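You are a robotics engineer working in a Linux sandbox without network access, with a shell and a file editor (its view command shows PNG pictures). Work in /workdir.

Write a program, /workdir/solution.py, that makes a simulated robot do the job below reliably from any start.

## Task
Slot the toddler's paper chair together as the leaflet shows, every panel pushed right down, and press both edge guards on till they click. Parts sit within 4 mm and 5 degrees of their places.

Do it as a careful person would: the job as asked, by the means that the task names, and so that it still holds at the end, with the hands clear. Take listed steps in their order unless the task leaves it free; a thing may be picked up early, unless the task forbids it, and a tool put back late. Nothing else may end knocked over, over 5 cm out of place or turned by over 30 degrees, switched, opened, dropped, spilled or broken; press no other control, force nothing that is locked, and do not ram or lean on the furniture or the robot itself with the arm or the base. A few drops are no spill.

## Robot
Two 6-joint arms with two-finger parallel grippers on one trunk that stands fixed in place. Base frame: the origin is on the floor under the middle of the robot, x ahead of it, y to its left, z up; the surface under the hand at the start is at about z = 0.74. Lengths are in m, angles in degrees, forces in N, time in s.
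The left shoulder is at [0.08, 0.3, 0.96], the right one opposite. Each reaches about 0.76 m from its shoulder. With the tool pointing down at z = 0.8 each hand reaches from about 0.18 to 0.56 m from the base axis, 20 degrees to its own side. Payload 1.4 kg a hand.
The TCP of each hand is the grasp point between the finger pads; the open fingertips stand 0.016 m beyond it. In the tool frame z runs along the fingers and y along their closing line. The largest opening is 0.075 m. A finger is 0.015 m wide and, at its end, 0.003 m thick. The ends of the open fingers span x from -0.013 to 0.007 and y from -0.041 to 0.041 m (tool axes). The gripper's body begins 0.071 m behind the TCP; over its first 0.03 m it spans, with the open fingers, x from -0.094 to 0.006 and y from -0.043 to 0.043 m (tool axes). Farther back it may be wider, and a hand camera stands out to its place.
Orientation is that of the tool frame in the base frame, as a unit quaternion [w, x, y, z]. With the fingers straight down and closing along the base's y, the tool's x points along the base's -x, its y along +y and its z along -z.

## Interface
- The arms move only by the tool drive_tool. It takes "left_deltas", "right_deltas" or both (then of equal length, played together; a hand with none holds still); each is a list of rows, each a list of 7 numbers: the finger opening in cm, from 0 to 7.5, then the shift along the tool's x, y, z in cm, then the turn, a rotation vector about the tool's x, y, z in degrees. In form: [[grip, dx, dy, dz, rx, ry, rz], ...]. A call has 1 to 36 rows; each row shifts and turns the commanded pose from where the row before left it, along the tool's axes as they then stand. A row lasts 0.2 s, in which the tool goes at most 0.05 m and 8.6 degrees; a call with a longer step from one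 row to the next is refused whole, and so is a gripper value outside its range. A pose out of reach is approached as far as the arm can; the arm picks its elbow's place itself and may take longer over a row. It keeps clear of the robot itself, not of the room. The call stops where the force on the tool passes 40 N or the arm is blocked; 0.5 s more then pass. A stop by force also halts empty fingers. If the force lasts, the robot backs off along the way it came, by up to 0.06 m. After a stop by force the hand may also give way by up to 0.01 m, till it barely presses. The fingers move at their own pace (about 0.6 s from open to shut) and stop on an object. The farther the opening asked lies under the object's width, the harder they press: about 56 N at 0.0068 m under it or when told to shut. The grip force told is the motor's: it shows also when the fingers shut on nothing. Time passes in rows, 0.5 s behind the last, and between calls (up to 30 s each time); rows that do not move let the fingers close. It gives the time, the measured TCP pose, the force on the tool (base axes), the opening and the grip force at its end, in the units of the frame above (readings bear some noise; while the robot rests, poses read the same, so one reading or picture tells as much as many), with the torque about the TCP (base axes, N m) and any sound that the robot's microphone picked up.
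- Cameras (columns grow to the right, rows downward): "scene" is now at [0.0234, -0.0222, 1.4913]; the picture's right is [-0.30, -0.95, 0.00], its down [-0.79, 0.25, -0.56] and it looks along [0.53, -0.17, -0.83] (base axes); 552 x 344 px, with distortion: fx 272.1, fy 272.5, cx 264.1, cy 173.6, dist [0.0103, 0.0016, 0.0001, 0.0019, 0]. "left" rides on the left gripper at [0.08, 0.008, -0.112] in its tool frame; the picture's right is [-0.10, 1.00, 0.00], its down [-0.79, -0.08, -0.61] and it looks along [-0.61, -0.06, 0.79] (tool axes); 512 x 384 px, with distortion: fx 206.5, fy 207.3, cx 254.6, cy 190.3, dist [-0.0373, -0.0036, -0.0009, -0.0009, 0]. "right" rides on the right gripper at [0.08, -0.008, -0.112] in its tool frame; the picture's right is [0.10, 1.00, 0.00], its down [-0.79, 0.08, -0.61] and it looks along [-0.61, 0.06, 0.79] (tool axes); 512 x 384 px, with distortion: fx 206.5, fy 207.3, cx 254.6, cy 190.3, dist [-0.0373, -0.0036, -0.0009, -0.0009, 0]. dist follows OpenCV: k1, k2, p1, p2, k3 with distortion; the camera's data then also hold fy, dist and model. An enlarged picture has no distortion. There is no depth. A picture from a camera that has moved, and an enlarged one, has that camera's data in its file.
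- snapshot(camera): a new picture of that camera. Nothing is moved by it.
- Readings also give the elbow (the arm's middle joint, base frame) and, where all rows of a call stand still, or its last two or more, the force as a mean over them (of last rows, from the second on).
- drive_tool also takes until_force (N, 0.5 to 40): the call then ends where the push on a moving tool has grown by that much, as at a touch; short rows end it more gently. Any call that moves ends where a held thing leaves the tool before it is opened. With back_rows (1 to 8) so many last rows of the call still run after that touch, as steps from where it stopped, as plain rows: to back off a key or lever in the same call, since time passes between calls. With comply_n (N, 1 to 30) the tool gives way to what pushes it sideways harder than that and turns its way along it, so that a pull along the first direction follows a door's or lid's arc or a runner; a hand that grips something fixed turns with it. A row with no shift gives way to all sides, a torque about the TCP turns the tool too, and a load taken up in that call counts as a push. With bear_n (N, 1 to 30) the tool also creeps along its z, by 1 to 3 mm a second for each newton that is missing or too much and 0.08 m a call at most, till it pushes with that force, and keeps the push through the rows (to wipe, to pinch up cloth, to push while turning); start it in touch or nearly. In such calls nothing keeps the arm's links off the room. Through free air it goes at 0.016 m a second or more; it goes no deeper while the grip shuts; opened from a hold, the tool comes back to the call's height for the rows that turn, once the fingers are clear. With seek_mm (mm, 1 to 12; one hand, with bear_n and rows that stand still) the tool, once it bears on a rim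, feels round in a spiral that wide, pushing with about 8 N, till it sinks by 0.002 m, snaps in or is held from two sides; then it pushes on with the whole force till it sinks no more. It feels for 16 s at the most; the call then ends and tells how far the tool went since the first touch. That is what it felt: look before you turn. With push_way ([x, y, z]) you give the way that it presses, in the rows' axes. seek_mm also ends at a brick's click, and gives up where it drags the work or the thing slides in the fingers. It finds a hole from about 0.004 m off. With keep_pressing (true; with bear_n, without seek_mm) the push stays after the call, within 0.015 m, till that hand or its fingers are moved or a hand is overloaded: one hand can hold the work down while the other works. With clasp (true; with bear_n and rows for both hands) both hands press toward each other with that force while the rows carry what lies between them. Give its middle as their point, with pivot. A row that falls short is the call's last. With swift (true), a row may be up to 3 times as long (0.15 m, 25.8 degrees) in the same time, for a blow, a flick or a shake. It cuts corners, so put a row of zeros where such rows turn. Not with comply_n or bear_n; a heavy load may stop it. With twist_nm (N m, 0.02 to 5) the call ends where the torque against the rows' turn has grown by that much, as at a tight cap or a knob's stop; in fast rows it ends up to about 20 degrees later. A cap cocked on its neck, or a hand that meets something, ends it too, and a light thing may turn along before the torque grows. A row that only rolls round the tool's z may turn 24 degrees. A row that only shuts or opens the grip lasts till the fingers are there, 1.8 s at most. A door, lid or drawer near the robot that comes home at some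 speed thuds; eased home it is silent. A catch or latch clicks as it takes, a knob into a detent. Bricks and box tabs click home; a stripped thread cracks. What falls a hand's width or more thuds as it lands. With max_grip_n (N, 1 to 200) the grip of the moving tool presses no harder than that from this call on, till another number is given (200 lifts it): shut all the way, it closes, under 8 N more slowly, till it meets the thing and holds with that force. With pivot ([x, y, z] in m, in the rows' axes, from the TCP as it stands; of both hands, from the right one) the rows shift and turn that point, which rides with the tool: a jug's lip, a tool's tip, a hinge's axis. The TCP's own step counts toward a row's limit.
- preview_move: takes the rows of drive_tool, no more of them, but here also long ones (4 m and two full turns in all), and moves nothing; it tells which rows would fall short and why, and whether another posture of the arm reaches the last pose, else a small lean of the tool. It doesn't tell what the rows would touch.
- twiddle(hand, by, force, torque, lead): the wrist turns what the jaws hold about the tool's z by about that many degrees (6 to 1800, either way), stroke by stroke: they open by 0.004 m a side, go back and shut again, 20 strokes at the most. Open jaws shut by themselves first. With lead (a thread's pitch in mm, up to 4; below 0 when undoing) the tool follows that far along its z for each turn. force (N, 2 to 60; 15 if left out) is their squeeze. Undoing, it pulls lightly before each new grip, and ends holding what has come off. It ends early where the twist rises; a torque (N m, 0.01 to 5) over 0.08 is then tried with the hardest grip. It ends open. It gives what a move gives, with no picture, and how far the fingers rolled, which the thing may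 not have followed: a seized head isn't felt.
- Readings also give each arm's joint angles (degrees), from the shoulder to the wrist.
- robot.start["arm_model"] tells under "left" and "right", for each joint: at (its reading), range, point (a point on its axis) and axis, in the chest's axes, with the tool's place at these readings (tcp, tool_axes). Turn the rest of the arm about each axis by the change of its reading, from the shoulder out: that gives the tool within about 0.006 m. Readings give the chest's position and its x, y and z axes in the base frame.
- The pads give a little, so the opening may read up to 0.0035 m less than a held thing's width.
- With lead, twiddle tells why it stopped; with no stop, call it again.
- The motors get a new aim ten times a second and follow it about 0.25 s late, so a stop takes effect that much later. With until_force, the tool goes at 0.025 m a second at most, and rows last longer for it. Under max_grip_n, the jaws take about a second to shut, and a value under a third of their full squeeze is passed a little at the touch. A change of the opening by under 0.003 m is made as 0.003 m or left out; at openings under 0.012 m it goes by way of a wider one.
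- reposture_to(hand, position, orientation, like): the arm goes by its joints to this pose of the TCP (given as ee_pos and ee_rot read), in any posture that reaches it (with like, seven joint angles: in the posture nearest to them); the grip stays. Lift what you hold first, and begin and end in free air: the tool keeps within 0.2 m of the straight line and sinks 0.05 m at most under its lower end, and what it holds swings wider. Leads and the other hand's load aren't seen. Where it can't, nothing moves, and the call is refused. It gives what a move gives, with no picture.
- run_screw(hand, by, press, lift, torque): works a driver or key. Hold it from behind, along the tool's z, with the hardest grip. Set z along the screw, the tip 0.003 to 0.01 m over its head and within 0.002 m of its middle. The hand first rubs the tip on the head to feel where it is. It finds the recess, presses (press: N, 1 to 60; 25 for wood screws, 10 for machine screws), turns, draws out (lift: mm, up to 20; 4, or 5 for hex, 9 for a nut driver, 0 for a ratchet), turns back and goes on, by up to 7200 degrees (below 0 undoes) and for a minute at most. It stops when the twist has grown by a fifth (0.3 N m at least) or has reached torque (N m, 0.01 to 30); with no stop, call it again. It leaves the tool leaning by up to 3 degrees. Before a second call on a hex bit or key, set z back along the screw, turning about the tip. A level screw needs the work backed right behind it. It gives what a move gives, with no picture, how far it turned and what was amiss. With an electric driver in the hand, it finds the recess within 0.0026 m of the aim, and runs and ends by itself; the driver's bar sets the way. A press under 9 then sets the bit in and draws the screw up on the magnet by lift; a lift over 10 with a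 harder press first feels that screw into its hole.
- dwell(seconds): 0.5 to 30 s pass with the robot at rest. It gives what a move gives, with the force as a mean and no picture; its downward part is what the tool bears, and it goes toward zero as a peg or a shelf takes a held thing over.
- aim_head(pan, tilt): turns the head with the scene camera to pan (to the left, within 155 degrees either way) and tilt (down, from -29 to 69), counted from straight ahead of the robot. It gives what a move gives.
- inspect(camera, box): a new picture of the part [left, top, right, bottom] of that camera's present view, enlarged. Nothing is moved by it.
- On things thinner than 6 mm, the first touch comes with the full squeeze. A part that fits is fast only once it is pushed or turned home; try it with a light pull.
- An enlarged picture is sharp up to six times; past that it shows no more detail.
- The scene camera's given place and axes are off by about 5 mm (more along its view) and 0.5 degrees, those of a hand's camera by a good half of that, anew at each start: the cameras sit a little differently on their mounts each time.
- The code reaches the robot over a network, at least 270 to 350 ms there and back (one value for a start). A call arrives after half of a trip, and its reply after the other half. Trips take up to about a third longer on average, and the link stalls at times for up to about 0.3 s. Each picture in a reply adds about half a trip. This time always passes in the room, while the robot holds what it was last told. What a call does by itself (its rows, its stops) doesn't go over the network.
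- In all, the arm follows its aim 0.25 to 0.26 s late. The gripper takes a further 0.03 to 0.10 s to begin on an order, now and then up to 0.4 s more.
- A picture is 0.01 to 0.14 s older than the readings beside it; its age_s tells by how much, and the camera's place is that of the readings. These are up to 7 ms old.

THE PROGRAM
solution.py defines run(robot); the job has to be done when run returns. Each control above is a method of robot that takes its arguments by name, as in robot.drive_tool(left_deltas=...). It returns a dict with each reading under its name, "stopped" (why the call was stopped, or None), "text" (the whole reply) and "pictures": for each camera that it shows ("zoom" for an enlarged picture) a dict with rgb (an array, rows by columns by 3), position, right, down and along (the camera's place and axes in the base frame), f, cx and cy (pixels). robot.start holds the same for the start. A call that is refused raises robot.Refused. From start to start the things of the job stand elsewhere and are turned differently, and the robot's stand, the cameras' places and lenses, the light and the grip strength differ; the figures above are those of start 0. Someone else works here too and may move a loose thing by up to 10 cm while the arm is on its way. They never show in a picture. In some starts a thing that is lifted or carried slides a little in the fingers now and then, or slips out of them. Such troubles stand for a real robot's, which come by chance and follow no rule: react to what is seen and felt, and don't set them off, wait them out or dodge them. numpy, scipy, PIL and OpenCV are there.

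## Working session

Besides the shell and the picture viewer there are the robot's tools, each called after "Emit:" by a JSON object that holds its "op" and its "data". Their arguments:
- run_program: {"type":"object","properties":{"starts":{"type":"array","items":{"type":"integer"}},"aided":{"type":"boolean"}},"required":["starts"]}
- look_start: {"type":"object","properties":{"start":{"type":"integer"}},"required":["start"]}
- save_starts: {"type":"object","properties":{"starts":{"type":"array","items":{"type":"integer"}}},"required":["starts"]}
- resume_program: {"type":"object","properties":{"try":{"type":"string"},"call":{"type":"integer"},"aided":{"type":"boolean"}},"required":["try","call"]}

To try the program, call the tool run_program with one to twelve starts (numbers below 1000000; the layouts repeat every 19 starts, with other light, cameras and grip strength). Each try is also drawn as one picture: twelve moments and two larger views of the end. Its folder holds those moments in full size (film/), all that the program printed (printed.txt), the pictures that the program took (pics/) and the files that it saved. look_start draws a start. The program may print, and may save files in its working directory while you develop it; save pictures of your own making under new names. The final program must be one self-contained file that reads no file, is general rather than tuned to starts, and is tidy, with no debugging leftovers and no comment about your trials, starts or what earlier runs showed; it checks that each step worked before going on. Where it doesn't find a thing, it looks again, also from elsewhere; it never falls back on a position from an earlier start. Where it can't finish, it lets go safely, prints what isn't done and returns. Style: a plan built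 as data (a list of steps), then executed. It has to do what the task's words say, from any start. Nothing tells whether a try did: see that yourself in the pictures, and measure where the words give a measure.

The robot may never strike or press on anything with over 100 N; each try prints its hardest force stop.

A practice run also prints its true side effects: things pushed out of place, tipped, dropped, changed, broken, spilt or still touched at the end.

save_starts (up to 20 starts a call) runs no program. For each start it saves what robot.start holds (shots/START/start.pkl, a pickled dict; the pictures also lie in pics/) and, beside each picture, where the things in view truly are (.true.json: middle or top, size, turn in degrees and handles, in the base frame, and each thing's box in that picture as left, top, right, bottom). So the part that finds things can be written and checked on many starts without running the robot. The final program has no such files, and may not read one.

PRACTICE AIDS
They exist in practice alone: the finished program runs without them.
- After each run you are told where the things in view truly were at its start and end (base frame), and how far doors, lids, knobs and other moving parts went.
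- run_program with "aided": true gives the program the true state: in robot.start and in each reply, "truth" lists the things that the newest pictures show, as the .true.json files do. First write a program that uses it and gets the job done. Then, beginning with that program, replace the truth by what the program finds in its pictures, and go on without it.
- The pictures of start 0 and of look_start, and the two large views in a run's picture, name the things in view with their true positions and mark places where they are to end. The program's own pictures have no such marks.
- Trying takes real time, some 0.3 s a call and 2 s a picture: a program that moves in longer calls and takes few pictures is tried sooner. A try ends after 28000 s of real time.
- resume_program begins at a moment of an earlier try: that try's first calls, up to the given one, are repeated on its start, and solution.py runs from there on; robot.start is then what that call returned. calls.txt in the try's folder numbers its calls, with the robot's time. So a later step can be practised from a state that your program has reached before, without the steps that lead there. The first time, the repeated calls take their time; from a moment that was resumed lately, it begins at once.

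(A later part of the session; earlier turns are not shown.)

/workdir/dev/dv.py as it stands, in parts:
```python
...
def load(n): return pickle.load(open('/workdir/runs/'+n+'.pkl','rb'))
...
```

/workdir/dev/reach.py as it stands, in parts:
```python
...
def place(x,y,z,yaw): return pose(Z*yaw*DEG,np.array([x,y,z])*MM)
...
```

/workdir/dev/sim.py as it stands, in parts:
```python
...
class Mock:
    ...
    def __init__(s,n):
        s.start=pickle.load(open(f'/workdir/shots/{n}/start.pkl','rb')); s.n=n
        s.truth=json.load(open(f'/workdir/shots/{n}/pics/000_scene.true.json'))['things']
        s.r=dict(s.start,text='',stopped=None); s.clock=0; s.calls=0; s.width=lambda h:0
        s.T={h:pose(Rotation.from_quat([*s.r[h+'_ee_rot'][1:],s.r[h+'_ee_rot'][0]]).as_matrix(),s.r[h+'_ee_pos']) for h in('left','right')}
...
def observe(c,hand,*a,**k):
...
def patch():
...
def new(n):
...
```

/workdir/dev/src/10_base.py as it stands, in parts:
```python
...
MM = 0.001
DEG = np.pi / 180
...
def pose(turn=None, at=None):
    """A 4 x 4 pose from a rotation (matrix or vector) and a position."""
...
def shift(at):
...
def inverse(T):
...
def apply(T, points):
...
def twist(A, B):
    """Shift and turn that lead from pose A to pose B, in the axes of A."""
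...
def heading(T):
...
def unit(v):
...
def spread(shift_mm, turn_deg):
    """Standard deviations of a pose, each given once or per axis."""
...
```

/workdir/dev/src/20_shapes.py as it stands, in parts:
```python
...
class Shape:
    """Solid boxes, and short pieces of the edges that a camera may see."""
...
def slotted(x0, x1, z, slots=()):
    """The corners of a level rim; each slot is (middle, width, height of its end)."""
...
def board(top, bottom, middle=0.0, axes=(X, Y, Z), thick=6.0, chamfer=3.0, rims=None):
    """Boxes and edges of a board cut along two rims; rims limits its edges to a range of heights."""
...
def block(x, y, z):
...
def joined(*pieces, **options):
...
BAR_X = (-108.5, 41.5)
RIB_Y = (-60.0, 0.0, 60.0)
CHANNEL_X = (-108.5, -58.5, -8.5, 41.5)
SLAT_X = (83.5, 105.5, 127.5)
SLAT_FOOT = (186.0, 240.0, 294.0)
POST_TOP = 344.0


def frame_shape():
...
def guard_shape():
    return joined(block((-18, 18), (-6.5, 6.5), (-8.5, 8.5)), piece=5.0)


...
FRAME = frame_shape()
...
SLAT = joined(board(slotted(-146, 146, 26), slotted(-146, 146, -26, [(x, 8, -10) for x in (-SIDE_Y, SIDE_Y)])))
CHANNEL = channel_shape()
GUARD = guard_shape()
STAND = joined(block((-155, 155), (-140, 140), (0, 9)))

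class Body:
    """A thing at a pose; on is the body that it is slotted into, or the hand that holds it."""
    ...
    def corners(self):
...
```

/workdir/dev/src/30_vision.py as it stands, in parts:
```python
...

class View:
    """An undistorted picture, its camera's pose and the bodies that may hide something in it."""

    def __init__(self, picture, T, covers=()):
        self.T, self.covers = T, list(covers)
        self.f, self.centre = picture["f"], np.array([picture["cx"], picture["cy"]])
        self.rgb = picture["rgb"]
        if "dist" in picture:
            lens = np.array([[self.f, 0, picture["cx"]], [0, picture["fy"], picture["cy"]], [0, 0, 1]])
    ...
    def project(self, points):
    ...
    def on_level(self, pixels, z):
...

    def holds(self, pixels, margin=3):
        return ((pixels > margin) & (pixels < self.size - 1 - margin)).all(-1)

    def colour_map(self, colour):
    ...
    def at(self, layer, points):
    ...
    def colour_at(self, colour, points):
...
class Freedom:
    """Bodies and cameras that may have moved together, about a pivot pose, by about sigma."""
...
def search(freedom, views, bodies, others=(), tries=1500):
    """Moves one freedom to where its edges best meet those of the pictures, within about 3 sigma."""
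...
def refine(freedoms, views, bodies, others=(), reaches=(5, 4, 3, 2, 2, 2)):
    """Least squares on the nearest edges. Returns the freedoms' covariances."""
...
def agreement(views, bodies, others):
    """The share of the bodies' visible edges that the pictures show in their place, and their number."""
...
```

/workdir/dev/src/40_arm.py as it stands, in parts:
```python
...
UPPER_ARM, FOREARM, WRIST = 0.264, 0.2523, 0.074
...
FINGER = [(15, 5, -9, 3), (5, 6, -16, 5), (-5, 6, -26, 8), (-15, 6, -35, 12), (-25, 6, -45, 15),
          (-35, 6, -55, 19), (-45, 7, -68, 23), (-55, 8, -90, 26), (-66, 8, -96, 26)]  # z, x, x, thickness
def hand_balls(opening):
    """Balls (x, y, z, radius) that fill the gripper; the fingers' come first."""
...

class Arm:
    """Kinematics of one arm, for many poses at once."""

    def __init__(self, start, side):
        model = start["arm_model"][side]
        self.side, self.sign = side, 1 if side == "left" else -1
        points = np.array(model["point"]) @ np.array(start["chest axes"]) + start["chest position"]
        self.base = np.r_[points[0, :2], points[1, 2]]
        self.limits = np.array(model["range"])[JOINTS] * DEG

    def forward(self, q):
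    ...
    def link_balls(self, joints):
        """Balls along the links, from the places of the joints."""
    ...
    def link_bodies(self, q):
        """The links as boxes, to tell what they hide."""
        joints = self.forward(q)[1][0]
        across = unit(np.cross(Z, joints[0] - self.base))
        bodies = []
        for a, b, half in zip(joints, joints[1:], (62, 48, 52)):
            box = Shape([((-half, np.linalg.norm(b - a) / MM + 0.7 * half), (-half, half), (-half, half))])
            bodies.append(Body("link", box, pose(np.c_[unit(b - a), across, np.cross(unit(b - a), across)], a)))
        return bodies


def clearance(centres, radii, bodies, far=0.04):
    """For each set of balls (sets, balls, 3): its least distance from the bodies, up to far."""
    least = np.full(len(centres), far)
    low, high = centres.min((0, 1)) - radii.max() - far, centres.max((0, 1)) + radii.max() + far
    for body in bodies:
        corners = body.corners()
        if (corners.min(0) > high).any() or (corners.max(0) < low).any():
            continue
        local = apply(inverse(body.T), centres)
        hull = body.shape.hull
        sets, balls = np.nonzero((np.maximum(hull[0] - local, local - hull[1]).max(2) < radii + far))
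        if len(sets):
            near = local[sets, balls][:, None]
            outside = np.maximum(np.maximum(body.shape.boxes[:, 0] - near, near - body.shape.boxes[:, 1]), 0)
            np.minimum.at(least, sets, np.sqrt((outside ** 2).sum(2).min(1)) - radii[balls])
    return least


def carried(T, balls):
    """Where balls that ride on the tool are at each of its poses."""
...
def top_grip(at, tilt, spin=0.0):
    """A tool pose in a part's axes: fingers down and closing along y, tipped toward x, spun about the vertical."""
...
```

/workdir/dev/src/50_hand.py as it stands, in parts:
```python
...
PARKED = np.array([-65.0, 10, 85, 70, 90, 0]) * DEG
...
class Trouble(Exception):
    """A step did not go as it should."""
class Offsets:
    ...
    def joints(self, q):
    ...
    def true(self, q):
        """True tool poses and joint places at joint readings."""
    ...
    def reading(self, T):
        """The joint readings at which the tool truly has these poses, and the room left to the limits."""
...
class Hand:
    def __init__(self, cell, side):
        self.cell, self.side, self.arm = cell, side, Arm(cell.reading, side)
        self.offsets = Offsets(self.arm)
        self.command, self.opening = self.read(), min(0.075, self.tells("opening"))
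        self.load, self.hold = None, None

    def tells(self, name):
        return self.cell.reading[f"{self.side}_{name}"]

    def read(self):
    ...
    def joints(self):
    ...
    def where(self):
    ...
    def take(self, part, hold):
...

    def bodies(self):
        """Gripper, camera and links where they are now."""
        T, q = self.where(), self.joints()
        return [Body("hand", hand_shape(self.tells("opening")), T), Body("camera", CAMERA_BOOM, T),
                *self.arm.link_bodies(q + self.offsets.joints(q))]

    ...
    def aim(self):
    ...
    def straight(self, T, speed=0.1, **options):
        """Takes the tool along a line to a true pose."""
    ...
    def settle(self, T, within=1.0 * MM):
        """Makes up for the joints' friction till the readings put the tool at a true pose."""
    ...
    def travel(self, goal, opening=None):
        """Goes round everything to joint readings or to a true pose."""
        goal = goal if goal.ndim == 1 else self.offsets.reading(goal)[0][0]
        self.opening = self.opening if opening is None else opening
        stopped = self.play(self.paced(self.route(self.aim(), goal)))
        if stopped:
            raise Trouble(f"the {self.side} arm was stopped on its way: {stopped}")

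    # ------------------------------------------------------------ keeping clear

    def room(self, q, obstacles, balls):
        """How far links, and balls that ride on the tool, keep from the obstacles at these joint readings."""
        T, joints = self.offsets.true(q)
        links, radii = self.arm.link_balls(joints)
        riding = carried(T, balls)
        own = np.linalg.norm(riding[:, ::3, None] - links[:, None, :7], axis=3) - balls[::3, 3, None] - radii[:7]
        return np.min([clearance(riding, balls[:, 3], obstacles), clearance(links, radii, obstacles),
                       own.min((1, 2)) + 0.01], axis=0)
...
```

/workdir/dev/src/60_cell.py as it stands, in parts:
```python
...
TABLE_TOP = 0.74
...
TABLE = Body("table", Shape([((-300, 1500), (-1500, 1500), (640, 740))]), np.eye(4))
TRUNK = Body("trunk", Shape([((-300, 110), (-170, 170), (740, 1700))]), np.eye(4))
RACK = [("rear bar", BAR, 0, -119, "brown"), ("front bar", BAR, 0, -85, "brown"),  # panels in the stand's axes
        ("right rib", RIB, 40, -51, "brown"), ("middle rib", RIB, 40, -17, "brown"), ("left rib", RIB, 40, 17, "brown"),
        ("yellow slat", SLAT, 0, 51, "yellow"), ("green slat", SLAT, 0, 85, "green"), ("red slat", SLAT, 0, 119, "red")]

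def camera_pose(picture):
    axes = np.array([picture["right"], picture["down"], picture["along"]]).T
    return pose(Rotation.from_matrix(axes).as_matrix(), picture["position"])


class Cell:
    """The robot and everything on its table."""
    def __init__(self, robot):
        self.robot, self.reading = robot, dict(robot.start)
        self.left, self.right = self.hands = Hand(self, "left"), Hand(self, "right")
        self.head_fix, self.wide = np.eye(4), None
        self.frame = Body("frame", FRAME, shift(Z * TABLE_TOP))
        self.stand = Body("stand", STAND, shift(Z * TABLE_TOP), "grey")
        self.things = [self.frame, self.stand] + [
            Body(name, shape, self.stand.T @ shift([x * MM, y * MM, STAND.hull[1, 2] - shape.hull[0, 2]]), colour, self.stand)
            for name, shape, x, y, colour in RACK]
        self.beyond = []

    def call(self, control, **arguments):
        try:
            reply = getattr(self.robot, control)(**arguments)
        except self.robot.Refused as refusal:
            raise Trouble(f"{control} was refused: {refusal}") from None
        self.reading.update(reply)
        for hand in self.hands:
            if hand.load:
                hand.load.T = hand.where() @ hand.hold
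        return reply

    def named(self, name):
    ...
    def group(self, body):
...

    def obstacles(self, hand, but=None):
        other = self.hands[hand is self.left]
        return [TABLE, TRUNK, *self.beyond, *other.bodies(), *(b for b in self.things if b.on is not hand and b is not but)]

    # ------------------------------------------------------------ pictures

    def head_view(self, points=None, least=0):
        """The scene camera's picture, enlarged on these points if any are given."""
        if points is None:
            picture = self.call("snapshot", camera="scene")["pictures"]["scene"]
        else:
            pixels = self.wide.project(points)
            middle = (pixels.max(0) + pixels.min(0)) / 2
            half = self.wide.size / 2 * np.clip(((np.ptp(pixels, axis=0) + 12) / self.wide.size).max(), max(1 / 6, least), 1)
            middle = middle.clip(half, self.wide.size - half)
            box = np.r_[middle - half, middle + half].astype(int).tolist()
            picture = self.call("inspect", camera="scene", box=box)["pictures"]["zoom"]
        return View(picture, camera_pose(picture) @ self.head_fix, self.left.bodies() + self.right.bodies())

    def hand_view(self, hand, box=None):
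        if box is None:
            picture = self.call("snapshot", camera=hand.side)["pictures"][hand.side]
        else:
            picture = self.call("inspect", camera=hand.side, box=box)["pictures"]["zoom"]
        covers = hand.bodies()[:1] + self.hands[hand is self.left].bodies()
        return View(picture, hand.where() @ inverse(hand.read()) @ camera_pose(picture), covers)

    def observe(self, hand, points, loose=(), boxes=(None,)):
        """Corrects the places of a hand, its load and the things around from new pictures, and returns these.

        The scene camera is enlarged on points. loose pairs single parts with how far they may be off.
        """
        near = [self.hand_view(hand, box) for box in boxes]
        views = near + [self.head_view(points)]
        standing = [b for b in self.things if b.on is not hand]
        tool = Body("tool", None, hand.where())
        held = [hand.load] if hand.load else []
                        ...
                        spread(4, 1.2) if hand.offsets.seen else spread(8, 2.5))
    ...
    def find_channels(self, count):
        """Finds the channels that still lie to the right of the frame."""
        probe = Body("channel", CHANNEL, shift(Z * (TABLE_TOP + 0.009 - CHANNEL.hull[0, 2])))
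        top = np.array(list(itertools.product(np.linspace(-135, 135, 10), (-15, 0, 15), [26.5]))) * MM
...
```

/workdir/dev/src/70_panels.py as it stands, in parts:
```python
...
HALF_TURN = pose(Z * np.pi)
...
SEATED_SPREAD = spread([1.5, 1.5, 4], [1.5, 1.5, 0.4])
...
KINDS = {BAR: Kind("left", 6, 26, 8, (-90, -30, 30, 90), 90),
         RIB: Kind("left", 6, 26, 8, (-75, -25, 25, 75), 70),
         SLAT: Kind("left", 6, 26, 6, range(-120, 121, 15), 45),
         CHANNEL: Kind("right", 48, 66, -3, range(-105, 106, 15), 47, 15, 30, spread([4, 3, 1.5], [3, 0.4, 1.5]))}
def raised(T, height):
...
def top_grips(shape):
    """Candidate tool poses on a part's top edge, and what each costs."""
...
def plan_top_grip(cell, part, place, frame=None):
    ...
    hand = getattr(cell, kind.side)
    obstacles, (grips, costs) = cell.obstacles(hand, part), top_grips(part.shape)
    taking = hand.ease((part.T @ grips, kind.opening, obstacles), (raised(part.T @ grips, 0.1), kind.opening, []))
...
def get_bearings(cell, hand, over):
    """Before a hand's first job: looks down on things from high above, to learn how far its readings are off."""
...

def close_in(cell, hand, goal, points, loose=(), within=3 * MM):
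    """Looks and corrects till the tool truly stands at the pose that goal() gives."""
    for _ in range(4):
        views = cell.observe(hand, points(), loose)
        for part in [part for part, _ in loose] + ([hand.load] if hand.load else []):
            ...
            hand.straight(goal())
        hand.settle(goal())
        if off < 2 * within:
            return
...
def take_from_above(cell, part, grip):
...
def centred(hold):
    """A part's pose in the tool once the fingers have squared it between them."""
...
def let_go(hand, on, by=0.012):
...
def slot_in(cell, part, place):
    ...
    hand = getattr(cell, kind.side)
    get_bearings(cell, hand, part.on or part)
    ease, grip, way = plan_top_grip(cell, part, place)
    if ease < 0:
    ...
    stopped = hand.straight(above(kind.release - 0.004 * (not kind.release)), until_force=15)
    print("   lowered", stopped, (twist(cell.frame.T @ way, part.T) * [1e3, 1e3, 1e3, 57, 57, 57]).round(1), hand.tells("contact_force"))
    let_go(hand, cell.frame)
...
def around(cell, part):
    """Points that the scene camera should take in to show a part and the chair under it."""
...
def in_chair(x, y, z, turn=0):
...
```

View /workdir/pics/m.png

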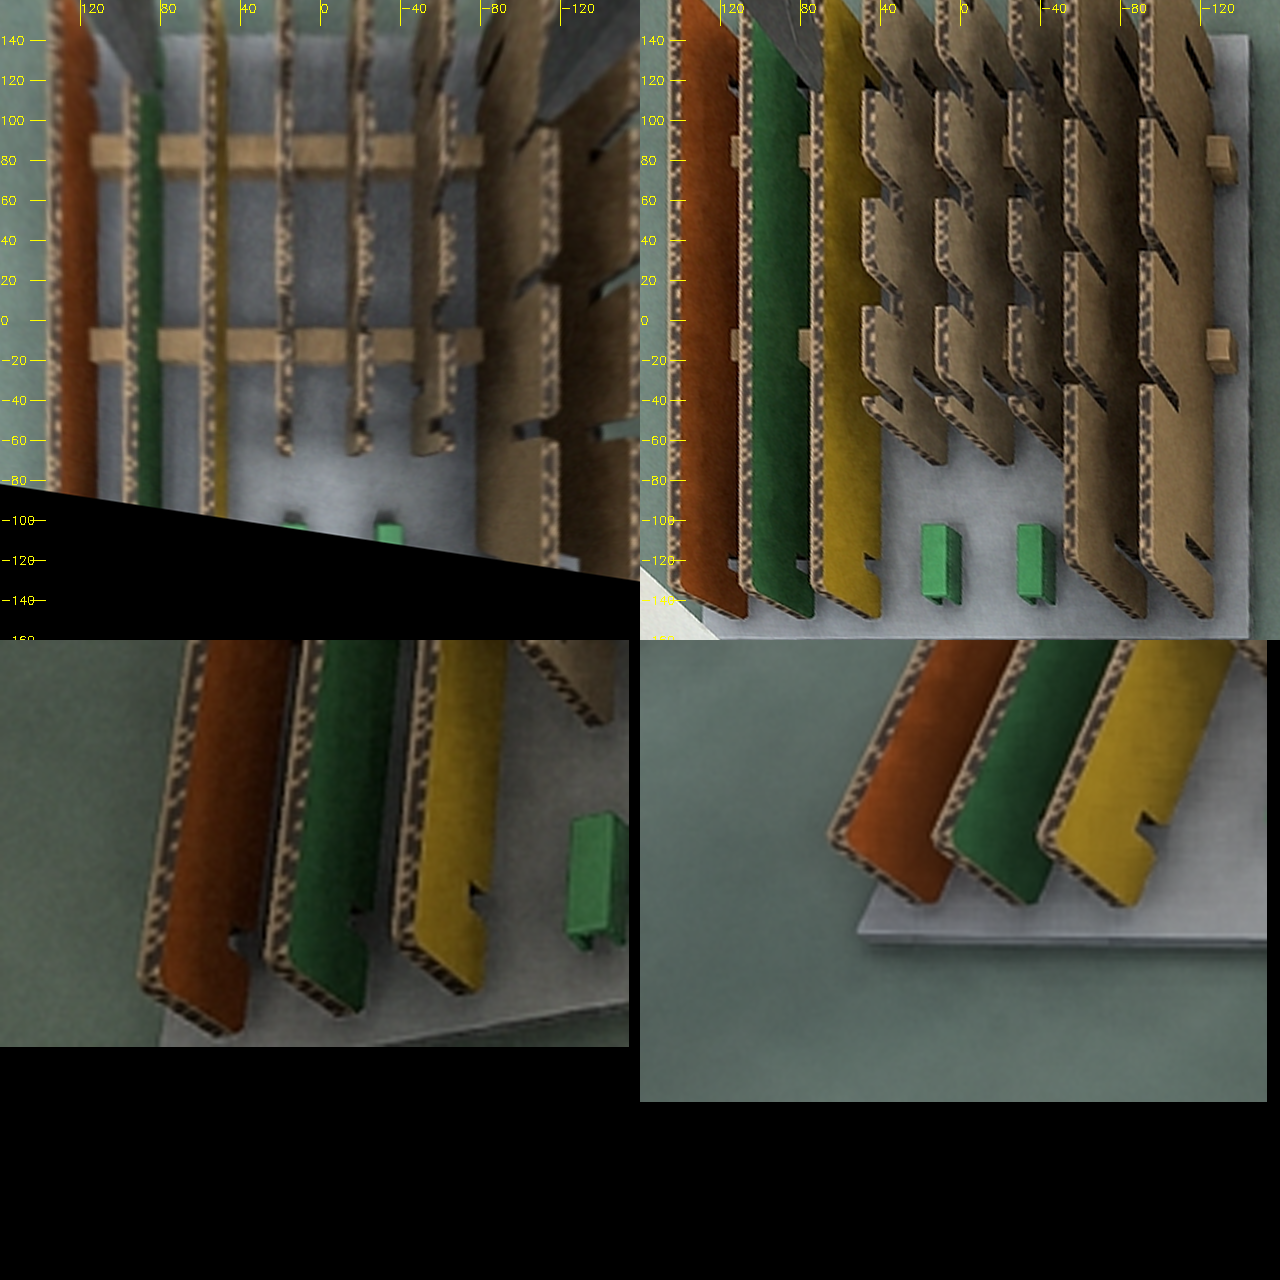

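```bash
cd /workdir/dev; python3 - <<'E'
def sub(f,*pairs):
    s=open(f).read()
    for a,b in zip(pairs[::2],pairs[1::2]):
        assert a in s,(f,a); s=s.replace(a,b)
    open(f,'w').write(s)
open('ed.py','w').write('''def sub(f,*pairs):
    f='/workdir/dev/'+f; s=open(f).read()
    for a,b in zip(pairs[::2],pairs[1::2]):
        assert a in s,(f,a); s=s.replace(a,b)
    open(f,'w').write(s)
''')
sub('src/20_shapes.py','''    return joined(block((-18, 18), (-6.5, 6.5), (-8.5, 8.5)), piece=5.0)
''','''    return joined(board(slotted(-6.5, 6.5, 8.5), slotted(-6.5, 6.5, -8.5, [(0, 7, 5.5)]), 0, (Y, X, Z), 36, 0), piece=4.0)
''','STAND = joined(block((-155, 155), (-140, 140), (0, 9)))','''STAND = joined(block((-155, 155), (-140, 140), (0, PLATE)),
               *(block((x - 8, x + 8), (-135, 135), (PLATE, 25)) for x in (-12, 84)))''','POST_TOP = 344.0\n','POST_TOP = 344.0\nPLATE = 9.0\n')
sub('src/60_cell.py','STAND.hull[1, 2] - shape','PLATE * MM - shape','TABLE_TOP + 0.009','TABLE_TOP + PLATE * MM',
'''            pixels = self.wide.project(points)
            middle = (pixels.max(0) + pixels.min(0)) / 2
            half = self.wide.size / 2 * np.clip(((np.ptp(pixels, axis=0) + 12) / self.wide.size).max(), max(1 / 6, least), 1)
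            middle = middle.clip(half, self.wide.size - half)
            box = np.r_[middle - half, middle + half].astype(int).tolist()
            picture = self.call("inspect", camera="scene", box=box)["pictures"]["zoom"]
''','''            picture = self.call("inspect", camera="scene", box=self.wide.box_round(points, 6))["pictures"]["zoom"]
''','points=None, least=0','points=None',
'''    def hand_view(self, hand, box=None):
        if box is None:
''','''    def hand_view(self, hand, points=None):
        if points is None:
''','''            picture = self.call("inspect", camera=hand.side, box=box)''','''            box = hand.camera.box_round(apply(inverse(hand.where()), points), 2.5)
            picture = self.call("inspect", camera=hand.side, box=box)''',
'loose=(), boxes=(None,))','loose=(), detail=None)',
'''        The scene camera is enlarged on points. loose pairs single parts with how far they may be off.
''','''        The scene camera is enlarged on points, the hand's on detail. loose pairs parts with how far they may be off.
''',
"near = [self.hand_view(hand, box) for box in boxes]","near = [self.hand_view(hand)] + ([] if detail is None else [self.hand_view(hand, detail)])",
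'''        if hand.load:
            hand.hold = inverse(hand.where()) @ hand.load.T
''','''        for holder in self.hands:
            if holder.load:
                holder.hold = inverse(holder.where()) @ holder.load.T
''',
'''def camera_pose(picture):
    axes = np.array([picture["right"], picture["down"], picture["along"]]).T
    return pose(Rotation.from_matrix(axes).as_matrix(), picture["position"])


''','')
sub('src/30_vision.py','''    def holds(self''','''    def box_round(self, points, most):
        """The part of the picture that shows these points, enlarged at most so many times."""
        pixels = self.project(points)
        half = self.size / 2 * np.clip(((np.ptp(pixels, axis=0) + 12) / self.size).max(), 1 / most, 1)
        middle = ((pixels.max(0) + pixels.min(0)) / 2).clip(half, self.size - half)
        return np.r_[middle - half, middle + half].astype(int).tolist()

    def holds(self''','''class View:''','''def camera_pose(picture):
    axes = np.array([picture["right"], picture["down"], picture["along"]]).T
    return pose(Rotation.from_matrix(axes).as_matrix(), picture["position"])


class View:''')
sub('src/40_arm.py','''            outside = np.maximum(np.maximum(body.shape.boxes[:, 0] - near, near - body.shape.boxes[:, 1]), 0)
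            np.minimum.at(least, sets, np.sqrt((outside ** 2).sum(2).min(1)) - radii[balls])
''','''            outside = np.maximum(body.shape.boxes[:, 0] - near, near - body.shape.boxes[:, 1])
            apart = np.linalg.norm(outside.clip(0), axis=2) + outside.max(2).clip(None, 0)
            np.minimum.at(least, sets, apart.min(1) - radii[balls])
''','''        for a, b, half in zip(joints, joints[1:], (62, 48, 52)):
            box = Shape([((-half, np.linalg.norm(b - a) / MM + 0.7 * half), (-half, half), (-half, half))])
            bodies.append(Body("link", box, pose(np.c_[unit(b - a), across, np.cross(unit(b - a), across)], a)))
        return bodies
''','''        return [Body("link", link, pose(np.c_[unit(b - a), across, np.cross(unit(b - a), across)], a))
                for a, b, link in zip(joints, joints[1:], LINKS)]
''','''        bodies = []
''','','''

class Arm:''','''LINKS = [Shape([((-half, length / MM + 0.8 * half), (-half, half), (-half, half))])
         for length, half in ((UPPER_ARM, 62), (FOREARM, 48), (WRIST, 54))]


class Arm:''')
sub('src/50_hand.py','''        self.load, self.hold = None, None
''','''        self.load, self.hold = None, None
        picture = cell.reading["pictures"][side]
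        self.camera = View(picture, inverse(self.command) @ camera_pose(picture))
''','''    def bodies(self):
        """Gripper, camera and links where they are now."""
        T, q = self.where(), self.joints()
''','''    def bodies(self, q=None):
        """Gripper, camera and links at these joint readings, or where they are now."""
        q = self.joints() if q is None else q
        T = self.offsets.true(q)[0][0]
''')
sub('src/60_cell.py','''    def obstacles(self, hand, but=None):
        other = self.hands[hand is self.left]
        return [TABLE, TRUNK, *self.beyond, *other.bodies(), *(b for b in self.things if b.on is not hand and b is not but)]
''','''    def other(self, hand):
        return self.right if hand is self.left else self.left

    def fixtures(self, but=None):
        return [TABLE, TRUNK, *self.beyond, *(body for body in self.things if body is not but)]

    def obstacles(self, hand):
        return self.fixtures(hand.load) + self.other(hand).bodies()

    def make_way(self, hand):
        """Parks the other hand."""
        self.other(hand).park()
''','self.hands[hand is self.left].bodies()','self.other(hand).bodies()')
sub('src/50_hand.py','''    # ------------------------------------------------------------ keeping clear
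''','''    def park(self):
        if abs(self.aim() - PARKED).max() > 0.1:
            self.travel(PARKED)

    # ------------------------------------------------------------ keeping clear
''')
sub('src/70_panels.py','cell.obstacles(hand, part), top','cell.fixtures(part), top',
'def close_in(cell, hand, goal, points, loose=(), within=3 * MM):','def close_in(cell, hand, goal, points, loose=(), within=3 * MM, detail=lambda: None):',
'cell.observe(hand, points(), loose)','cell.observe(hand, points(), loose, detail())',
'''    get_bearings(cell, hand, part.on or part)
''','''    cell.make_way(hand)
    get_bearings(cell, hand, part.on or part)
''',"        hand.settle(goal())\n","        hand.settle(goal(), within / 3)\n")
E
cat > src/75_slats.py <<'E'
# ---------------------------------------------------------------- back slats

SLAT_WIDTH = 0.052
SLAT_RELEASE = 0.019


def backed(T, distance):
    return T @ shift(-Z * distance)


def plan_edge_grip(cell, slat, place, stroke):
    """The right hand's grip across the slat's long edges, from the front: its ease and the tool's pose on the slat."""
    options = list(itertools.product(range(-30, 31, 15), range(-30, 31, 10), (0, 4), (0, 180)))
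    grips = np.array([pose(Z * swing * DEG, X * spot * MM) @ pose(-X * (90 + pitch) * DEG) @ pose(Z * roll * DEG, -Z * 0.006)
                      for spot, swing, pitch, roll in options])
    costs = np.array([abs(spot) / 15 + abs(swing) / 8 + pitch / 2 for spot, swing, pitch, _ in options])
    poses, obstacles = cell.frame.T @ place @ grips, cell.fixtures(slat)
    ease = cell.right.ease((raised(poses, SLAT_RELEASE), SLAT_WIDTH + 0.006, obstacles),
                           (backed(raised(poses, SLAT_RELEASE), 0.03), SLAT_WIDTH + 0.006, obstacles),
                           (raised(poses, stroke + 0.02), SLAT_WIDTH, obstacles))
    k = (ease - 0.5 * costs).argmax()
    return ease[k], grips[k]


def plan_hand_over(cell, slat, second):
    """The left hand's grip on a slat, and a pose in the air at which the right hand can take it with its own grip."""
    obstacles, (grips, costs) = cell.fixtures(slat), top_grips(SLAT)
    taking = cell.left.ease((slat.T @ grips, KINDS[SLAT].opening, obstacles), (raised(slat.T @ grips, 0.1), 0.006, []))
    usable = (taking > min(8, taking.max() - 2)) & (abs(grips[:, 0, 3] - second[0, 3]) > 0.07)
    grips, costs = grips[usable], costs[usable]
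    places = np.array([pose(Z * yaw * DEG, [x, y, z]) for x, y, z, yaw in itertools.product(
        np.arange(0.3, 0.55, 0.04), np.arange(-0.12, 0.2, 0.06), (1.0, 1.06, 1.12), range(-90, 1, 15))])
    receiving = np.minimum(clearance(carried(places, SLAT.balls), SLAT.balls[:, 3], obstacles) / MM - 20, cell.right.ease(
        (places @ second, 0.075, obstacles), (backed(places @ second, 0.06), 0.075, obstacles)))
    places, receiving = places[receiving > 5], receiving[receiving > 5]
    giving = np.minimum(*(cell.left.offsets.reading(raised(places[:, None] @ grips, up).reshape(-1, 4, 4))[1] for up in (0, 0.04)))
    merit = np.minimum(giving.reshape(len(places), -1), receiving[:, None]) - 0.5 * costs
    merit -= 15 * np.linalg.norm(places[:, :3, 3] - apply(cell.frame.T, [-0.06, 0, 0.28]), axis=1)[:, None]
    for p, g in zip(*np.unravel_index(np.argsort(-merit.ravel())[:400], merit.shape)):
        T = (places[p] @ grips[g])[None]
        giver = cell.left.bodies(cell.left.offsets.reading(T)[0][0])
        taker = cell.right.offsets.reading(places[p] @ second)[0]
        if cell.right.room(taker, giver, hand_balls(0.075))[0] > 0.03 and cell.left.ease((T, 0.026, obstacles))[0] > 8:
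            return grips[g], places[p]
    raise Trouble(f"no place is found for handing the {slat.name} over")


def hand_over(cell, slat, second):
    """Takes a slat out of the stand by its faces and passes it to the right hand."""
    left, right = cell.hands
    cell.make_way(left)
    get_bearings(cell, left, cell.stand)
    first, meeting = plan_hand_over(cell, slat, second)
    take_from_above(cell, slat, first)
    left.travel(meeting @ inverse(left.hold))
    cell.observe(left, slat.corners())
    right.travel(backed(slat.T @ second, 0.06), 0.075)
    close_in(cell, right, lambda: backed(slat.T @ second, 0.04), slat.corners, [(slat, spread(2, 0.8))], 5 * MM)
    if right.straight(slat.T @ second, until_force=12):
        right.straight(backed(right.where(), 0.04))
        raise Trouble(f"the right hand met something on its way to the {slat.name}")
    right.settle(slat.T @ second)
    hold = inverse(right.where()) @ slat.T
    if abs(right.grip(0, max_grip_n=30) - SLAT_WIDTH + MM) > 3 * MM:
        right.grip(0.075)
        right.straight(backed(right.where(), 0.04))
        raise Trouble(f"the right hand did not close on the {slat.name}")
    let_go(left, None, 0.02)
    right.take(slat, centred(hold))
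    left.straight(raised(left.where(), 0.045))
    left.park()


def slot_slat(cell, slat, place):
    """Lowers a back slat into its slots, held by its edges."""
    hand = cell.right
    step_top = max(box[1, 2] for box in FRAME.boxes if abs(box[1, 0] - place[0, 3] + 4 * MM) < MM)
    stroke = step_top + SLAT_WIDTH / 2 - place[2, 3]
    ease, grip = plan_edge_grip(cell, slat, place, stroke)
    print("   edge grip", round(ease, 1), grip[:3, 3].round(3), grip[:3, 2].round(2), grip[:3, 0].round(1))
    if ease < 0:
        raise Trouble(f"the place of the {slat.name} cannot be reached")
    hand_over(cell, slat, grip)

    def above(height):
        return raised(cell.frame.T @ place @ inverse(hand.hold), height)

    cell.observe(hand, slat.corners())
    hand.travel(above(stroke + 0.025))
    close_in(cell, hand, lambda: above(stroke + 0.007), lambda: around(cell, slat))
    stopped = hand.straight(above(SLAT_RELEASE), until_force=10)
    print("   lowered", stopped, (twist(cell.frame.T @ place, slat.T) * [1e3, 1e3, 1e3, 57, 57, 57]).round(1), hand.tells("contact_force"))
    cell.observe(hand, around(cell, slat))
    let_go(hand, cell.frame, 0.007)
    hand.straight(backed(hand.where(), 0.035), 0.03)
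    slat.T = cell.frame.T @ place
    cell.observe(hand, around(cell, slat), [(slat, SEATED_SPREAD)])
    print("   seated", (twist(cell.frame.T @ place, slat.T) * [1e3, 1e3, 1e3, 57, 57, 57]).round(1))


E
cat > src/80_guards.py <<'E'
# ---------------------------------------------------------------- edge guards

SEAT_TOP = 160.0
RESTS = [pose(X * roll * DEG, Z * height * MM) for roll, height in ((0, 8.5), (90, 6.5), (-90, 6.5), (180, 8.5))]
LYING_SPREAD = spread(2.5, 3)
FINGER_OUTLINE = np.array([(x, 0, z) for z, front, back, _ in FINGER[:4] for x in (front, back)]) * MM


def floor_under(cell, view, pixel):
    """The height of seat, stand or table, whichever a small thing at this pixel lies on."""
    for body, height, half in ((cell.frame, SEAT_TOP, (0.135, 0.15)), (cell.stand, PLATE, STAND.hull[1, :2])):
        floor = TABLE_TOP + height * MM
        local = apply(inverse(body.T), view.on_level(pixel, floor + 0.008)[0])
        seated = body is cell.stand or any(part.shape is CHANNEL for part in cell.group(body))
        if seated and (abs(local[:2]) < half).all():
            return floor
    return TABLE_TOP


def green_spots(cell, view):
    """The pixels of each green patch that no known thing accounts for, largest first."""
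    mask = (view.colour_map("green") > 0.4).astype(np.uint8)
    for body in cell.things:
        if body.colour == "green":
            outline = cv2.convexHull(view.project(body.corners()).astype(np.int32))
            cv2.fillConvexPoly(mask, outline, 0)
            cv2.polylines(mask, [outline], True, 0, 5)
    count, labels = cv2.connectedComponents(cv2.morphologyEx(mask, cv2.MORPH_OPEN, np.ones((2, 2), np.uint8)))
    spots = [np.argwhere(labels == k)[:, ::-1] for k in range(1, count)]
    return sorted((s for s in spots if 60 < len(s) * (850 / view.f) ** 2 < 2500), key=len, reverse=True)


def fit_guard(cell, view, pixels):
    """The guard, on any of its faces, that best explains a green patch."""
    floor = floor_under(cell, view, pixels.mean(0))
    points = view.on_level(pixels, floor + 0.008)[:, :2]
    along = np.linalg.eigh(np.cov(points.T))[1][:, 1]
    fits = []
    for rest, swing in itertools.product(RESTS, (-15, 0, 15)):
        spot = pose(Z * (np.arctan2(along[1], along[0]) + swing * DEG), [*points.mean(0), floor])
        guard = Body("guard", GUARD, spot @ rest, "green")
        freedom = Freedom([guard], spot, spread([2, 2, 0.1], [0.05, 0.05, 7]))
        search(freedom, [view], [guard], cell.things, 500)
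        refine([freedom], [view], [guard], cell.things, (3, 2, 2))
        fits.append((agreement([view], [guard], cell.things)[0] * view.colour_at("green", apply(guard.T, GUARD.inside)).mean(), guard))
    return max(fits, key=lambda fit: fit[0])


def find_guards(cell):
    """Finds the guards that lie loose, first at the stand's front, then farther round."""
    cell.things = [b for b in cell.things if b.on or b.shape is not GUARD]
    for body, x, half in ((cell.stand, -0.1, 0.13), (cell.frame, 0, 0.25), (cell.stand, 0, 0.28)):
        square = apply(body.T, list(itertools.product((x - half, x + half), (-half, half), [0])))
        view = cell.head_view(square)
        for pixels in green_spots(cell, view)[:4]:
            close = cell.head_view(view.on_level(pixels, TABLE_TOP))
            for spot in green_spots(cell, close)[:2]:
                merit, guard = fit_guard(cell, close, spot)
                print("   guard", round(merit, 2), guard.T[:3, 3].round(3), round(heading(guard.T) / DEG), guard.T[2, :3].round(1))
                if merit > 0.4:
                    cell.things.append(guard)
            if sum(b.shape is GUARD for b in cell.things) >= 2:
                return
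    raise Trouble("a guard is not found")


def guard_grips():
    """Tool poses on a guard by its sides or ends, the openings that they need, and what each costs."""
    options = list(itertools.product((0, 180, 90, -90), range(-90, 91, 10)))
    grips = np.array([backed(top_grip([0, 0, 0], tilt * DEG, spin * DEG), 0.011) for spin, tilt in options])
    return grips, np.array([0.013 if spin in (0, 180) else 0.036 for spin, _ in options])


def clear_of(floor, poses, gap=1.5 * MM):
    """Tool poses raised where the fingers would come closer to a floor than gap."""
    poses = np.array(poses).reshape(-1, 4, 4)
    poses[:, 2, 3] += (floor + gap - carried(poses, FINGER_OUTLINE)[..., 2].min(1)).clip(0, 0.008)
    return poses


def bottom_of(T):
    return apply(T, GUARD.corners)[:, 2].min()


def plan_guard_move(cell, guard, place):
    """The next move on the easiest way of a guard to its post: hand, grip, width, and where to set it down.

    It may have to be stood on the seat and taken anew, to turn it over or to reach the post.
    """
    grips, widths = guard_grips()
    spots = [(x, y) for x in (-115, -60) for y in (-90, -30, 30, 90)]
    rests = [guard.T, *(cell.frame.T @ place @ way for way in (np.eye(4), HALF_TURN))]
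    rests += [cell.frame.T @ in_chair(x, y, SEAT_TOP, yaw) @ rest
              for (x, y), yaw, rest in itertools.product(spots, range(0, 360, 20), RESTS[:3]) if x < -100 or yaw % 60 == 0]
    poses = np.array([clear_of(bottom_of(T), T @ grips) for T in rests])
    obstacles, costs = cell.fixtures(guard), np.full((2, len(rests), len(grips)), np.inf)
    for (h, hand), width in itertools.product(enumerate(cell.hands), set(widths)):
        some = poses[:, widths == width].reshape(-1, 4, 4)
        ease = hand.ease((raised(some, 0.035), width + 0.024, []), (some, width + 0.024, obstacles)).reshape(len(rests), -1)
        costs[h][:, widths == width] = np.where(ease > 2, 6 / ease.clip(2, 9) + (width > 0.02) * 0.2, np.inf)
    to_go = np.full(len(rests), np.inf)
    to_go[1:3] = 0
    for _ in range(3):
        onward = costs + to_go[:, None]
        whole = costs + onward.min(1, keepdims=True) + 1
        to_go[3:] = whole.min((0, 2))[3:]
    if not np.isfinite(whole[:, 0].min()):
        raise Trouble("no way is found to bring a guard to its post")
    h, g = np.unravel_index(whole[:, 0].argmin(), (2, len(grips)))
    rest = onward[h, :, g].argmin()
    return cell.hands[h], grips[g], widths[g], inverse(cell.frame.T) @ rests[rest], whole[:, 0].min()


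def near(body, reach=0.03):
    return body.T[:3, 3] + reach * np.array(list(itertools.product((-1, 1), repeat=3)))


def take_guard(cell, hand, guard, grip, width):
    def at_guard(height=0.0):
        return raised(clear_of(bottom_of(guard.T), raised(guard.T @ grip, -0.002))[0], height)

    hand.travel(at_guard(0.04), width + 0.024)
    close_in(cell, hand, lambda: at_guard(0.028), lambda: near(guard, 0.08), [(guard, LYING_SPREAD)], 4 * MM, lambda: near(guard))
    hand.straight(at_guard(), until_force=12)
    hand.settle(at_guard())
    hold = inverse(hand.where()) @ guard.T
    if abs(hand.grip(0, max_grip_n=200) - width + MM) > 3 * MM:
        hand.grip(width + 0.024)
        hand.straight(raised(hand.where(), 0.04))
        raise Trouble("the fingers did not close on the guard")
    hand.take(guard, centred(hold))
    hand.straight(raised(hand.where(), 0.04))


def set_guard_down(cell, hand, guard, rest):
    def at_rest(height=0.0):
        return raised(clear_of(bottom_of(cell.frame.T @ rest), cell.frame.T @ rest @ inverse(hand.hold))[0], height)

    hand.travel(at_rest(0.035))
    close_in(cell, hand, lambda: at_rest(0.02), lambda: near(guard, 0.08), (), 6 * MM, lambda: near(guard))
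    hand.straight(at_rest(-0.002), until_force=8)
    let_go(hand, None, 0.02)
    hand.straight(raised(hand.where(), 0.035))
    guard.T = cell.frame.T @ rest
    cell.observe(hand, near(guard, 0.08), [(guard, LYING_SPREAD)], near(guard))


def click_guard_on(cell, hand, guard, place):
    def above(height):
        return raised(cell.frame.T @ place @ inverse(hand.hold), height)

    hand.travel(above(0.04))
    close_in(cell, hand, lambda: above(0.02), lambda: near(guard, 0.08), (), 1.5 * MM, lambda: near(guard))
    for force in (6, 10, 15):
        stopped = hand.straight(raised(hand.where(), -0.035), until_force=force)
        print("   pressed", stopped, (twist(cell.frame.T @ place, guard.T) * [1e3, 1e3, 1e3, 57, 57, 57]).round(1), hand.tells("contact_force"), "click" in cell.reading["text"])
        cell.observe(hand, near(guard, 0.08), (), near(guard))
        print("     seen", (twist(cell.frame.T @ place, guard.T) * [1e3, 1e3, 1e3, 57, 57, 57]).round(1))
    let_go(hand, cell.frame, 0.02)
    hand.straight(raised(hand.where(), 0.03))


def put_guard_on(cell, guard, place):
    for _ in range(5):
        hand, grip, width, rest, cost = plan_guard_move(cell, guard, place)
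        print("   move", hand.side, width, grip[:3, 2].round(2), rest[:3, 3].round(3), round(heading(rest) / DEG), rest[2, :3].round(), round(cost, 1))
        cell.make_way(hand)
        get_bearings(cell, hand, cell.frame)
        take_guard(cell, hand, guard, grip, width)
        if rest[2, 3] > 0.3:
            return click_guard_on(cell, hand, guard, rest)
        set_guard_down(cell, hand, guard, rest)
    raise Trouble("the guard does not get to its post")


E
cat > t5.py <<'E'
from sim import *
import io,contextlib
def prefill(cell):
    chans=sorted([b for b in cell.things if b.shape is CHANNEL],key=lambda b:-b.T[1,3])
    plan=[(cell.named(n),in_chair(x,0,109,90)) for n,x in(('rear bar',BAR_X[1]),('front bar',BAR_X[0]))]
    plan+=[(cell.named(n),in_chair(-33.5,y,119)) for n,y in zip(('right rib','middle rib','left rib'),RIB_Y)]
    plan+=[(b,in_chair(x,0,133.5,90)) for b,x in zip(chans,CHANNEL_X[::-1])]
    for p,T in plan: p.T=cell.frame.T@T; p.on=cell.frame
for n in map(int,sys.argv[2:]):
    cell=new(n); prefill(cell); print('layout',n); t0=time.process_time()
    for name,x,f in zip(('green','yellow','red'),SLAT_X,SLAT_FOOT):
        s=cell.named(name+' slat'); P=in_chair(x,0,f+10,-90)
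        if 's' in sys.argv[1]:
            try:
                with contextlib.redirect_stdout(io.StringIO()) as o: slot_slat(cell,s,P)
            except Trouble as t: print(t); cell.left.load=cell.right.load=None
            print(o.getvalue().split('\n')[0],round(time.process_time()-t0))
        s.T=cell.frame.T@P; s.on=cell.frame
    if 'g' in sys.argv[1]:
      for g,y in zip([b for b in cell.things if b.shape is GUARD],(120,-120)):
        try:
            with contextlib.redirect_stdout(io.StringIO()) as o: put_guard_on(cell,g,in_chair(131.5,y,338.5))
        except Trouble as t: print(t); cell.left.load=cell.right.load=None
        g.T=cell.frame.T@in_chair(131.5,y,338.5); g.on=cell.frame
        print('\n'.join(l for l in o.getvalue().split('\n') if 'move' in l),round(time.process_time()-t0))
E
sed -i 's/^        s.r=dict(s.start,text/        s.r=dict(s.start,text/' sim.py; (timeout 500 python3 t5.py s 8 3 1 > /tmp/a.txt 2>&1 &  timeout 500 python3 t5.py g 8 3 1 >/tmp/b.txt 2>&1; wait); cat /tmp/a.txt /tmp/b.txt
```

```text
layout 8
   edge grip 4.4 [ 0.002 -0.006  0.   ] [-0.34  0.94 -0.07] [-0.9 -0.3 -0. ] 13
   edge grip 3.2 [ 0.031 -0.006  0.   ] [-0.17  0.98 -0.07] [-1.  -0.2 -0. ] 18
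   edge grip 5.4 [ 0.016 -0.006  0.   ] [-0.17  0.98 -0.07] [-1.  -0.2 -0. ] 22
layout 3
the place of the green slat cannot be reached
   edge grip -0.0 [-0.012 -0.005 -0.   ] [-0.5   0.87  0.  ] [-0.9 -0.5 -0. ] 0
the place of the yellow slat cannot be reached
   edge grip -0.3 [ 0.032 -0.006  0.   ] [-0.34  0.94 -0.07] [-0.9 -0.3 -0. ] 0
the place of the red slat cannot be reached
   edge grip -0.3 [ 0.017 -0.006  0.   ] [-0.34  0.94 -0.07] [-0.9 -0.3 -0. ] 0
layout 1
   edge grip 4.4 [ 0.    -0.006  0.   ] [ 0.    1.   -0.07] [-1. -0. -0.] 2
   edge grip 12.3 [ 0.    -0.006  0.   ] [ 0.    1.   -0.07] [-1. -0. -0.] 5
   edge grip 12.3 [ 0.    -0.006  0.   ] [ 0.    1.   -0.07] [-1. -0. -0.] 7
layout 8
the left arm finds no clear way
   move left 0.013 [-0.34  0.   -0.94] [-0.115  0.09   0.168] 60 [0. 0. 1.] 4.7 16
   move left 0.013 [-0.34  0.   -0.94] [-0.115 -0.09   0.168] 40 [0. 0. 1.] 4.7
   move right 0.013 [ 0.87  0.   -0.5 ] [ 0.132 -0.12   0.338] 0 [0. 0. 1.] 2.3 41
layout 3
   move left 0.036 [ 0.    0.87 -0.5 ] [-0.06   0.09   0.168] 180 [0. 0. 1.] 5.1
   move left 0.013 [-0.64  0.   -0.77] [0.131 0.12  0.338] 180 [0. 0. 1.] 2.3 18
   move left 0.013 [-0.34  0.   -0.94] [-0.06  -0.09   0.168] 60 [0. 0. 1.] 4.7
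   move right 0.013 [ 0.94  0.   -0.34] [ 0.131 -0.12   0.338] 0 [0. 0. 1.] 2.3 42
layout 1
no way is found to bring a guard to its post
 9
   move left 0.013 [ 0.77  0.   -0.64] [-0.115  0.09   0.168] 60 [0. 0. 1.] 4.9
   move right 0.013 [ 0.94  0.   -0.34] [ 0.132 -0.12   0.338] 0 [0. 0. 1.] 2.3 28
```

```bash
cd /workdir/dev; cat >> sim.py <<'E'
def prefill(cell,slats=0):
    chans=sorted([b for b in cell.things if b.shape is CHANNEL],key=lambda b:-b.T[1,3])
    plan=[(cell.named(n),in_chair(x,0,109,90)) for n,x in(('rear bar',BAR_X[1]),('front bar',BAR_X[0]))]
    plan+=[(cell.named(n),in_chair(-33.5,y,119)) for n,y in zip(('right rib','middle rib','left rib'),RIB_Y)]
    plan+=[(b,in_chair(x,0,133.5,90)) for b,x in zip(chans,CHANNEL_X[::-1])]
    plan+=[(cell.named(n+' slat'),in_chair(x,0,f+10,-90)) for n,x,f in zip(('green','yellow','red'),SLAT_X,SLAT_FOOT)][:slats]
    for p,T in plan: p.T=cell.frame.T@T; p.on=cell.frame
def why(hand,T,opening,obs):
    q,room=hand.offsets.reading(T); P,j=hand.offsets.true(q); balls=hand_balls(opening); balls[balls[:,2]>-.03,3]-=.008
    links,radii=hand.arm.link_balls(j); rid=carried(P,balls)
    own=np.linalg.norm(rid[:,::3,None]-links[:,None,:7],axis=3)-balls[::3,3,None]-radii[:7]
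    o=[(b.name,k,round(c*1e3)) for b in obs for k,c in (('h',clearance(rid,balls[:,3],[b])[0]),('l',clearance(links,radii,[b])[0])) if c<.015]
    print('q',(q[0]/DEG).round(),'room',room.round(),'own',round(own.min()*1e3+10),np.unravel_index(own.argmin(),own.shape)[1:],o)
E
cat > t6.py <<'E'
from sim import *
cell=new(3); prefill(cell)
P=cell.frame.T@in_chair(SLAT_X[0],0,196+19,-90)
for swing in (0,20):
  for pitch in (0,20):
    for roll in (0,180):
        G=pose(Z*swing*DEG)@pose(-X*(90+pitch)*DEG)@pose(Z*roll*DEG,-Z*.006); why(cell.right,P@G,.058,cell.fixtures())
E
python3 t6.py
```

```text
q [ 62.  49. 100. -59. 145. -90.] room [25.] own 66 (np.int64(36), np.int64(6)) [('trunk', 'l', -30), ('rear bar', 'h', 10), ('front bar', 'l', 13), ('middle rib', 'h', 6), ('left rib', 'h', 6), ('channel', 'h', 0), ('channel', 'h', 0), ('channel', 'l', 12), ('channel', 'l', 7)]
q [ 55.  39. 121. -70. 138.  90.] room [18.] own 60 (np.int64(36), np.int64(6)) [('trunk', 'l', -21), ('rear bar', 'h', 10), ('front bar', 'l', 13), ('right rib', 'h', 6), ('right rib', 'l', 13), ('middle rib', 'h', 6), ('channel', 'h', 0), ('channel', 'h', 0), ('channel', 'l', 13), ('channel', 'l', 7)]
q [ 61.  39.  91.  -8. 140. -65.] room [30.] own 76 (np.int64(36), np.int64(6)) [('trunk', 'l', -36)]
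q [ 54.  27. 113. -21. 133. 110.] room [8.] own 76 (np.int64(36), np.int64(6)) [('trunk', 'l', -28)]
q [ 58.  41. 116. -67. 121. -90.] room [21.] own 62 (np.int64(36), np.int64(6)) [('trunk', 'l', -27), ('rear bar', 'h', 9), ('front bar', 'l', 13), ('middle rib', 'h', 6), ('left rib', 'h', 6), ('channel', 'h', 0), ('channel', 'h', 0), ('channel', 'h', 11), ('channel', 'l', 14), ('channel', 'l', 7)]
q [ 46.  37. 126. -73. 109.  90.] room [15.] own 58 (np.int64(36), np.int64(6)) [('trunk', 'l', -1), ('frame', 'h', 11), ('frame', 'l', 13), ('rear bar', 'h', 6), ('right rib', 'h', 6), ('channel', 'h', 0), ('channel', 'h', 0), ('channel', 'l', 7), ('channel', 'l', 7)]
q [ 57.  30. 109. -26. 118. -79.] room [39.] own 75 (np.int64(36), np.int64(6)) [('trunk', 'l', -31)]
q [ 46.  24. 119. -32. 108.  97.] room [21.] own 74 (np.int64(36), np.int64(6)) [('trunk', 'l', -10)]
```

```bash
cd /workdir; ls runs/009_start8/film; python3 dev/mont.py 2 1.0 $(ls runs/009_start8/film/* | sed -n '6p;12p') $(ls runs/009_start3/film/* | sed -n '10p;12p')
```

```text
00_0s.png
01_0s.png
02_5s.png
03_5s.png
04_13s.png
05_13s.png
06_20s.png
07_20s.png
08_25s.png
09_25s.png
10_25s.png
11_25s.png
```

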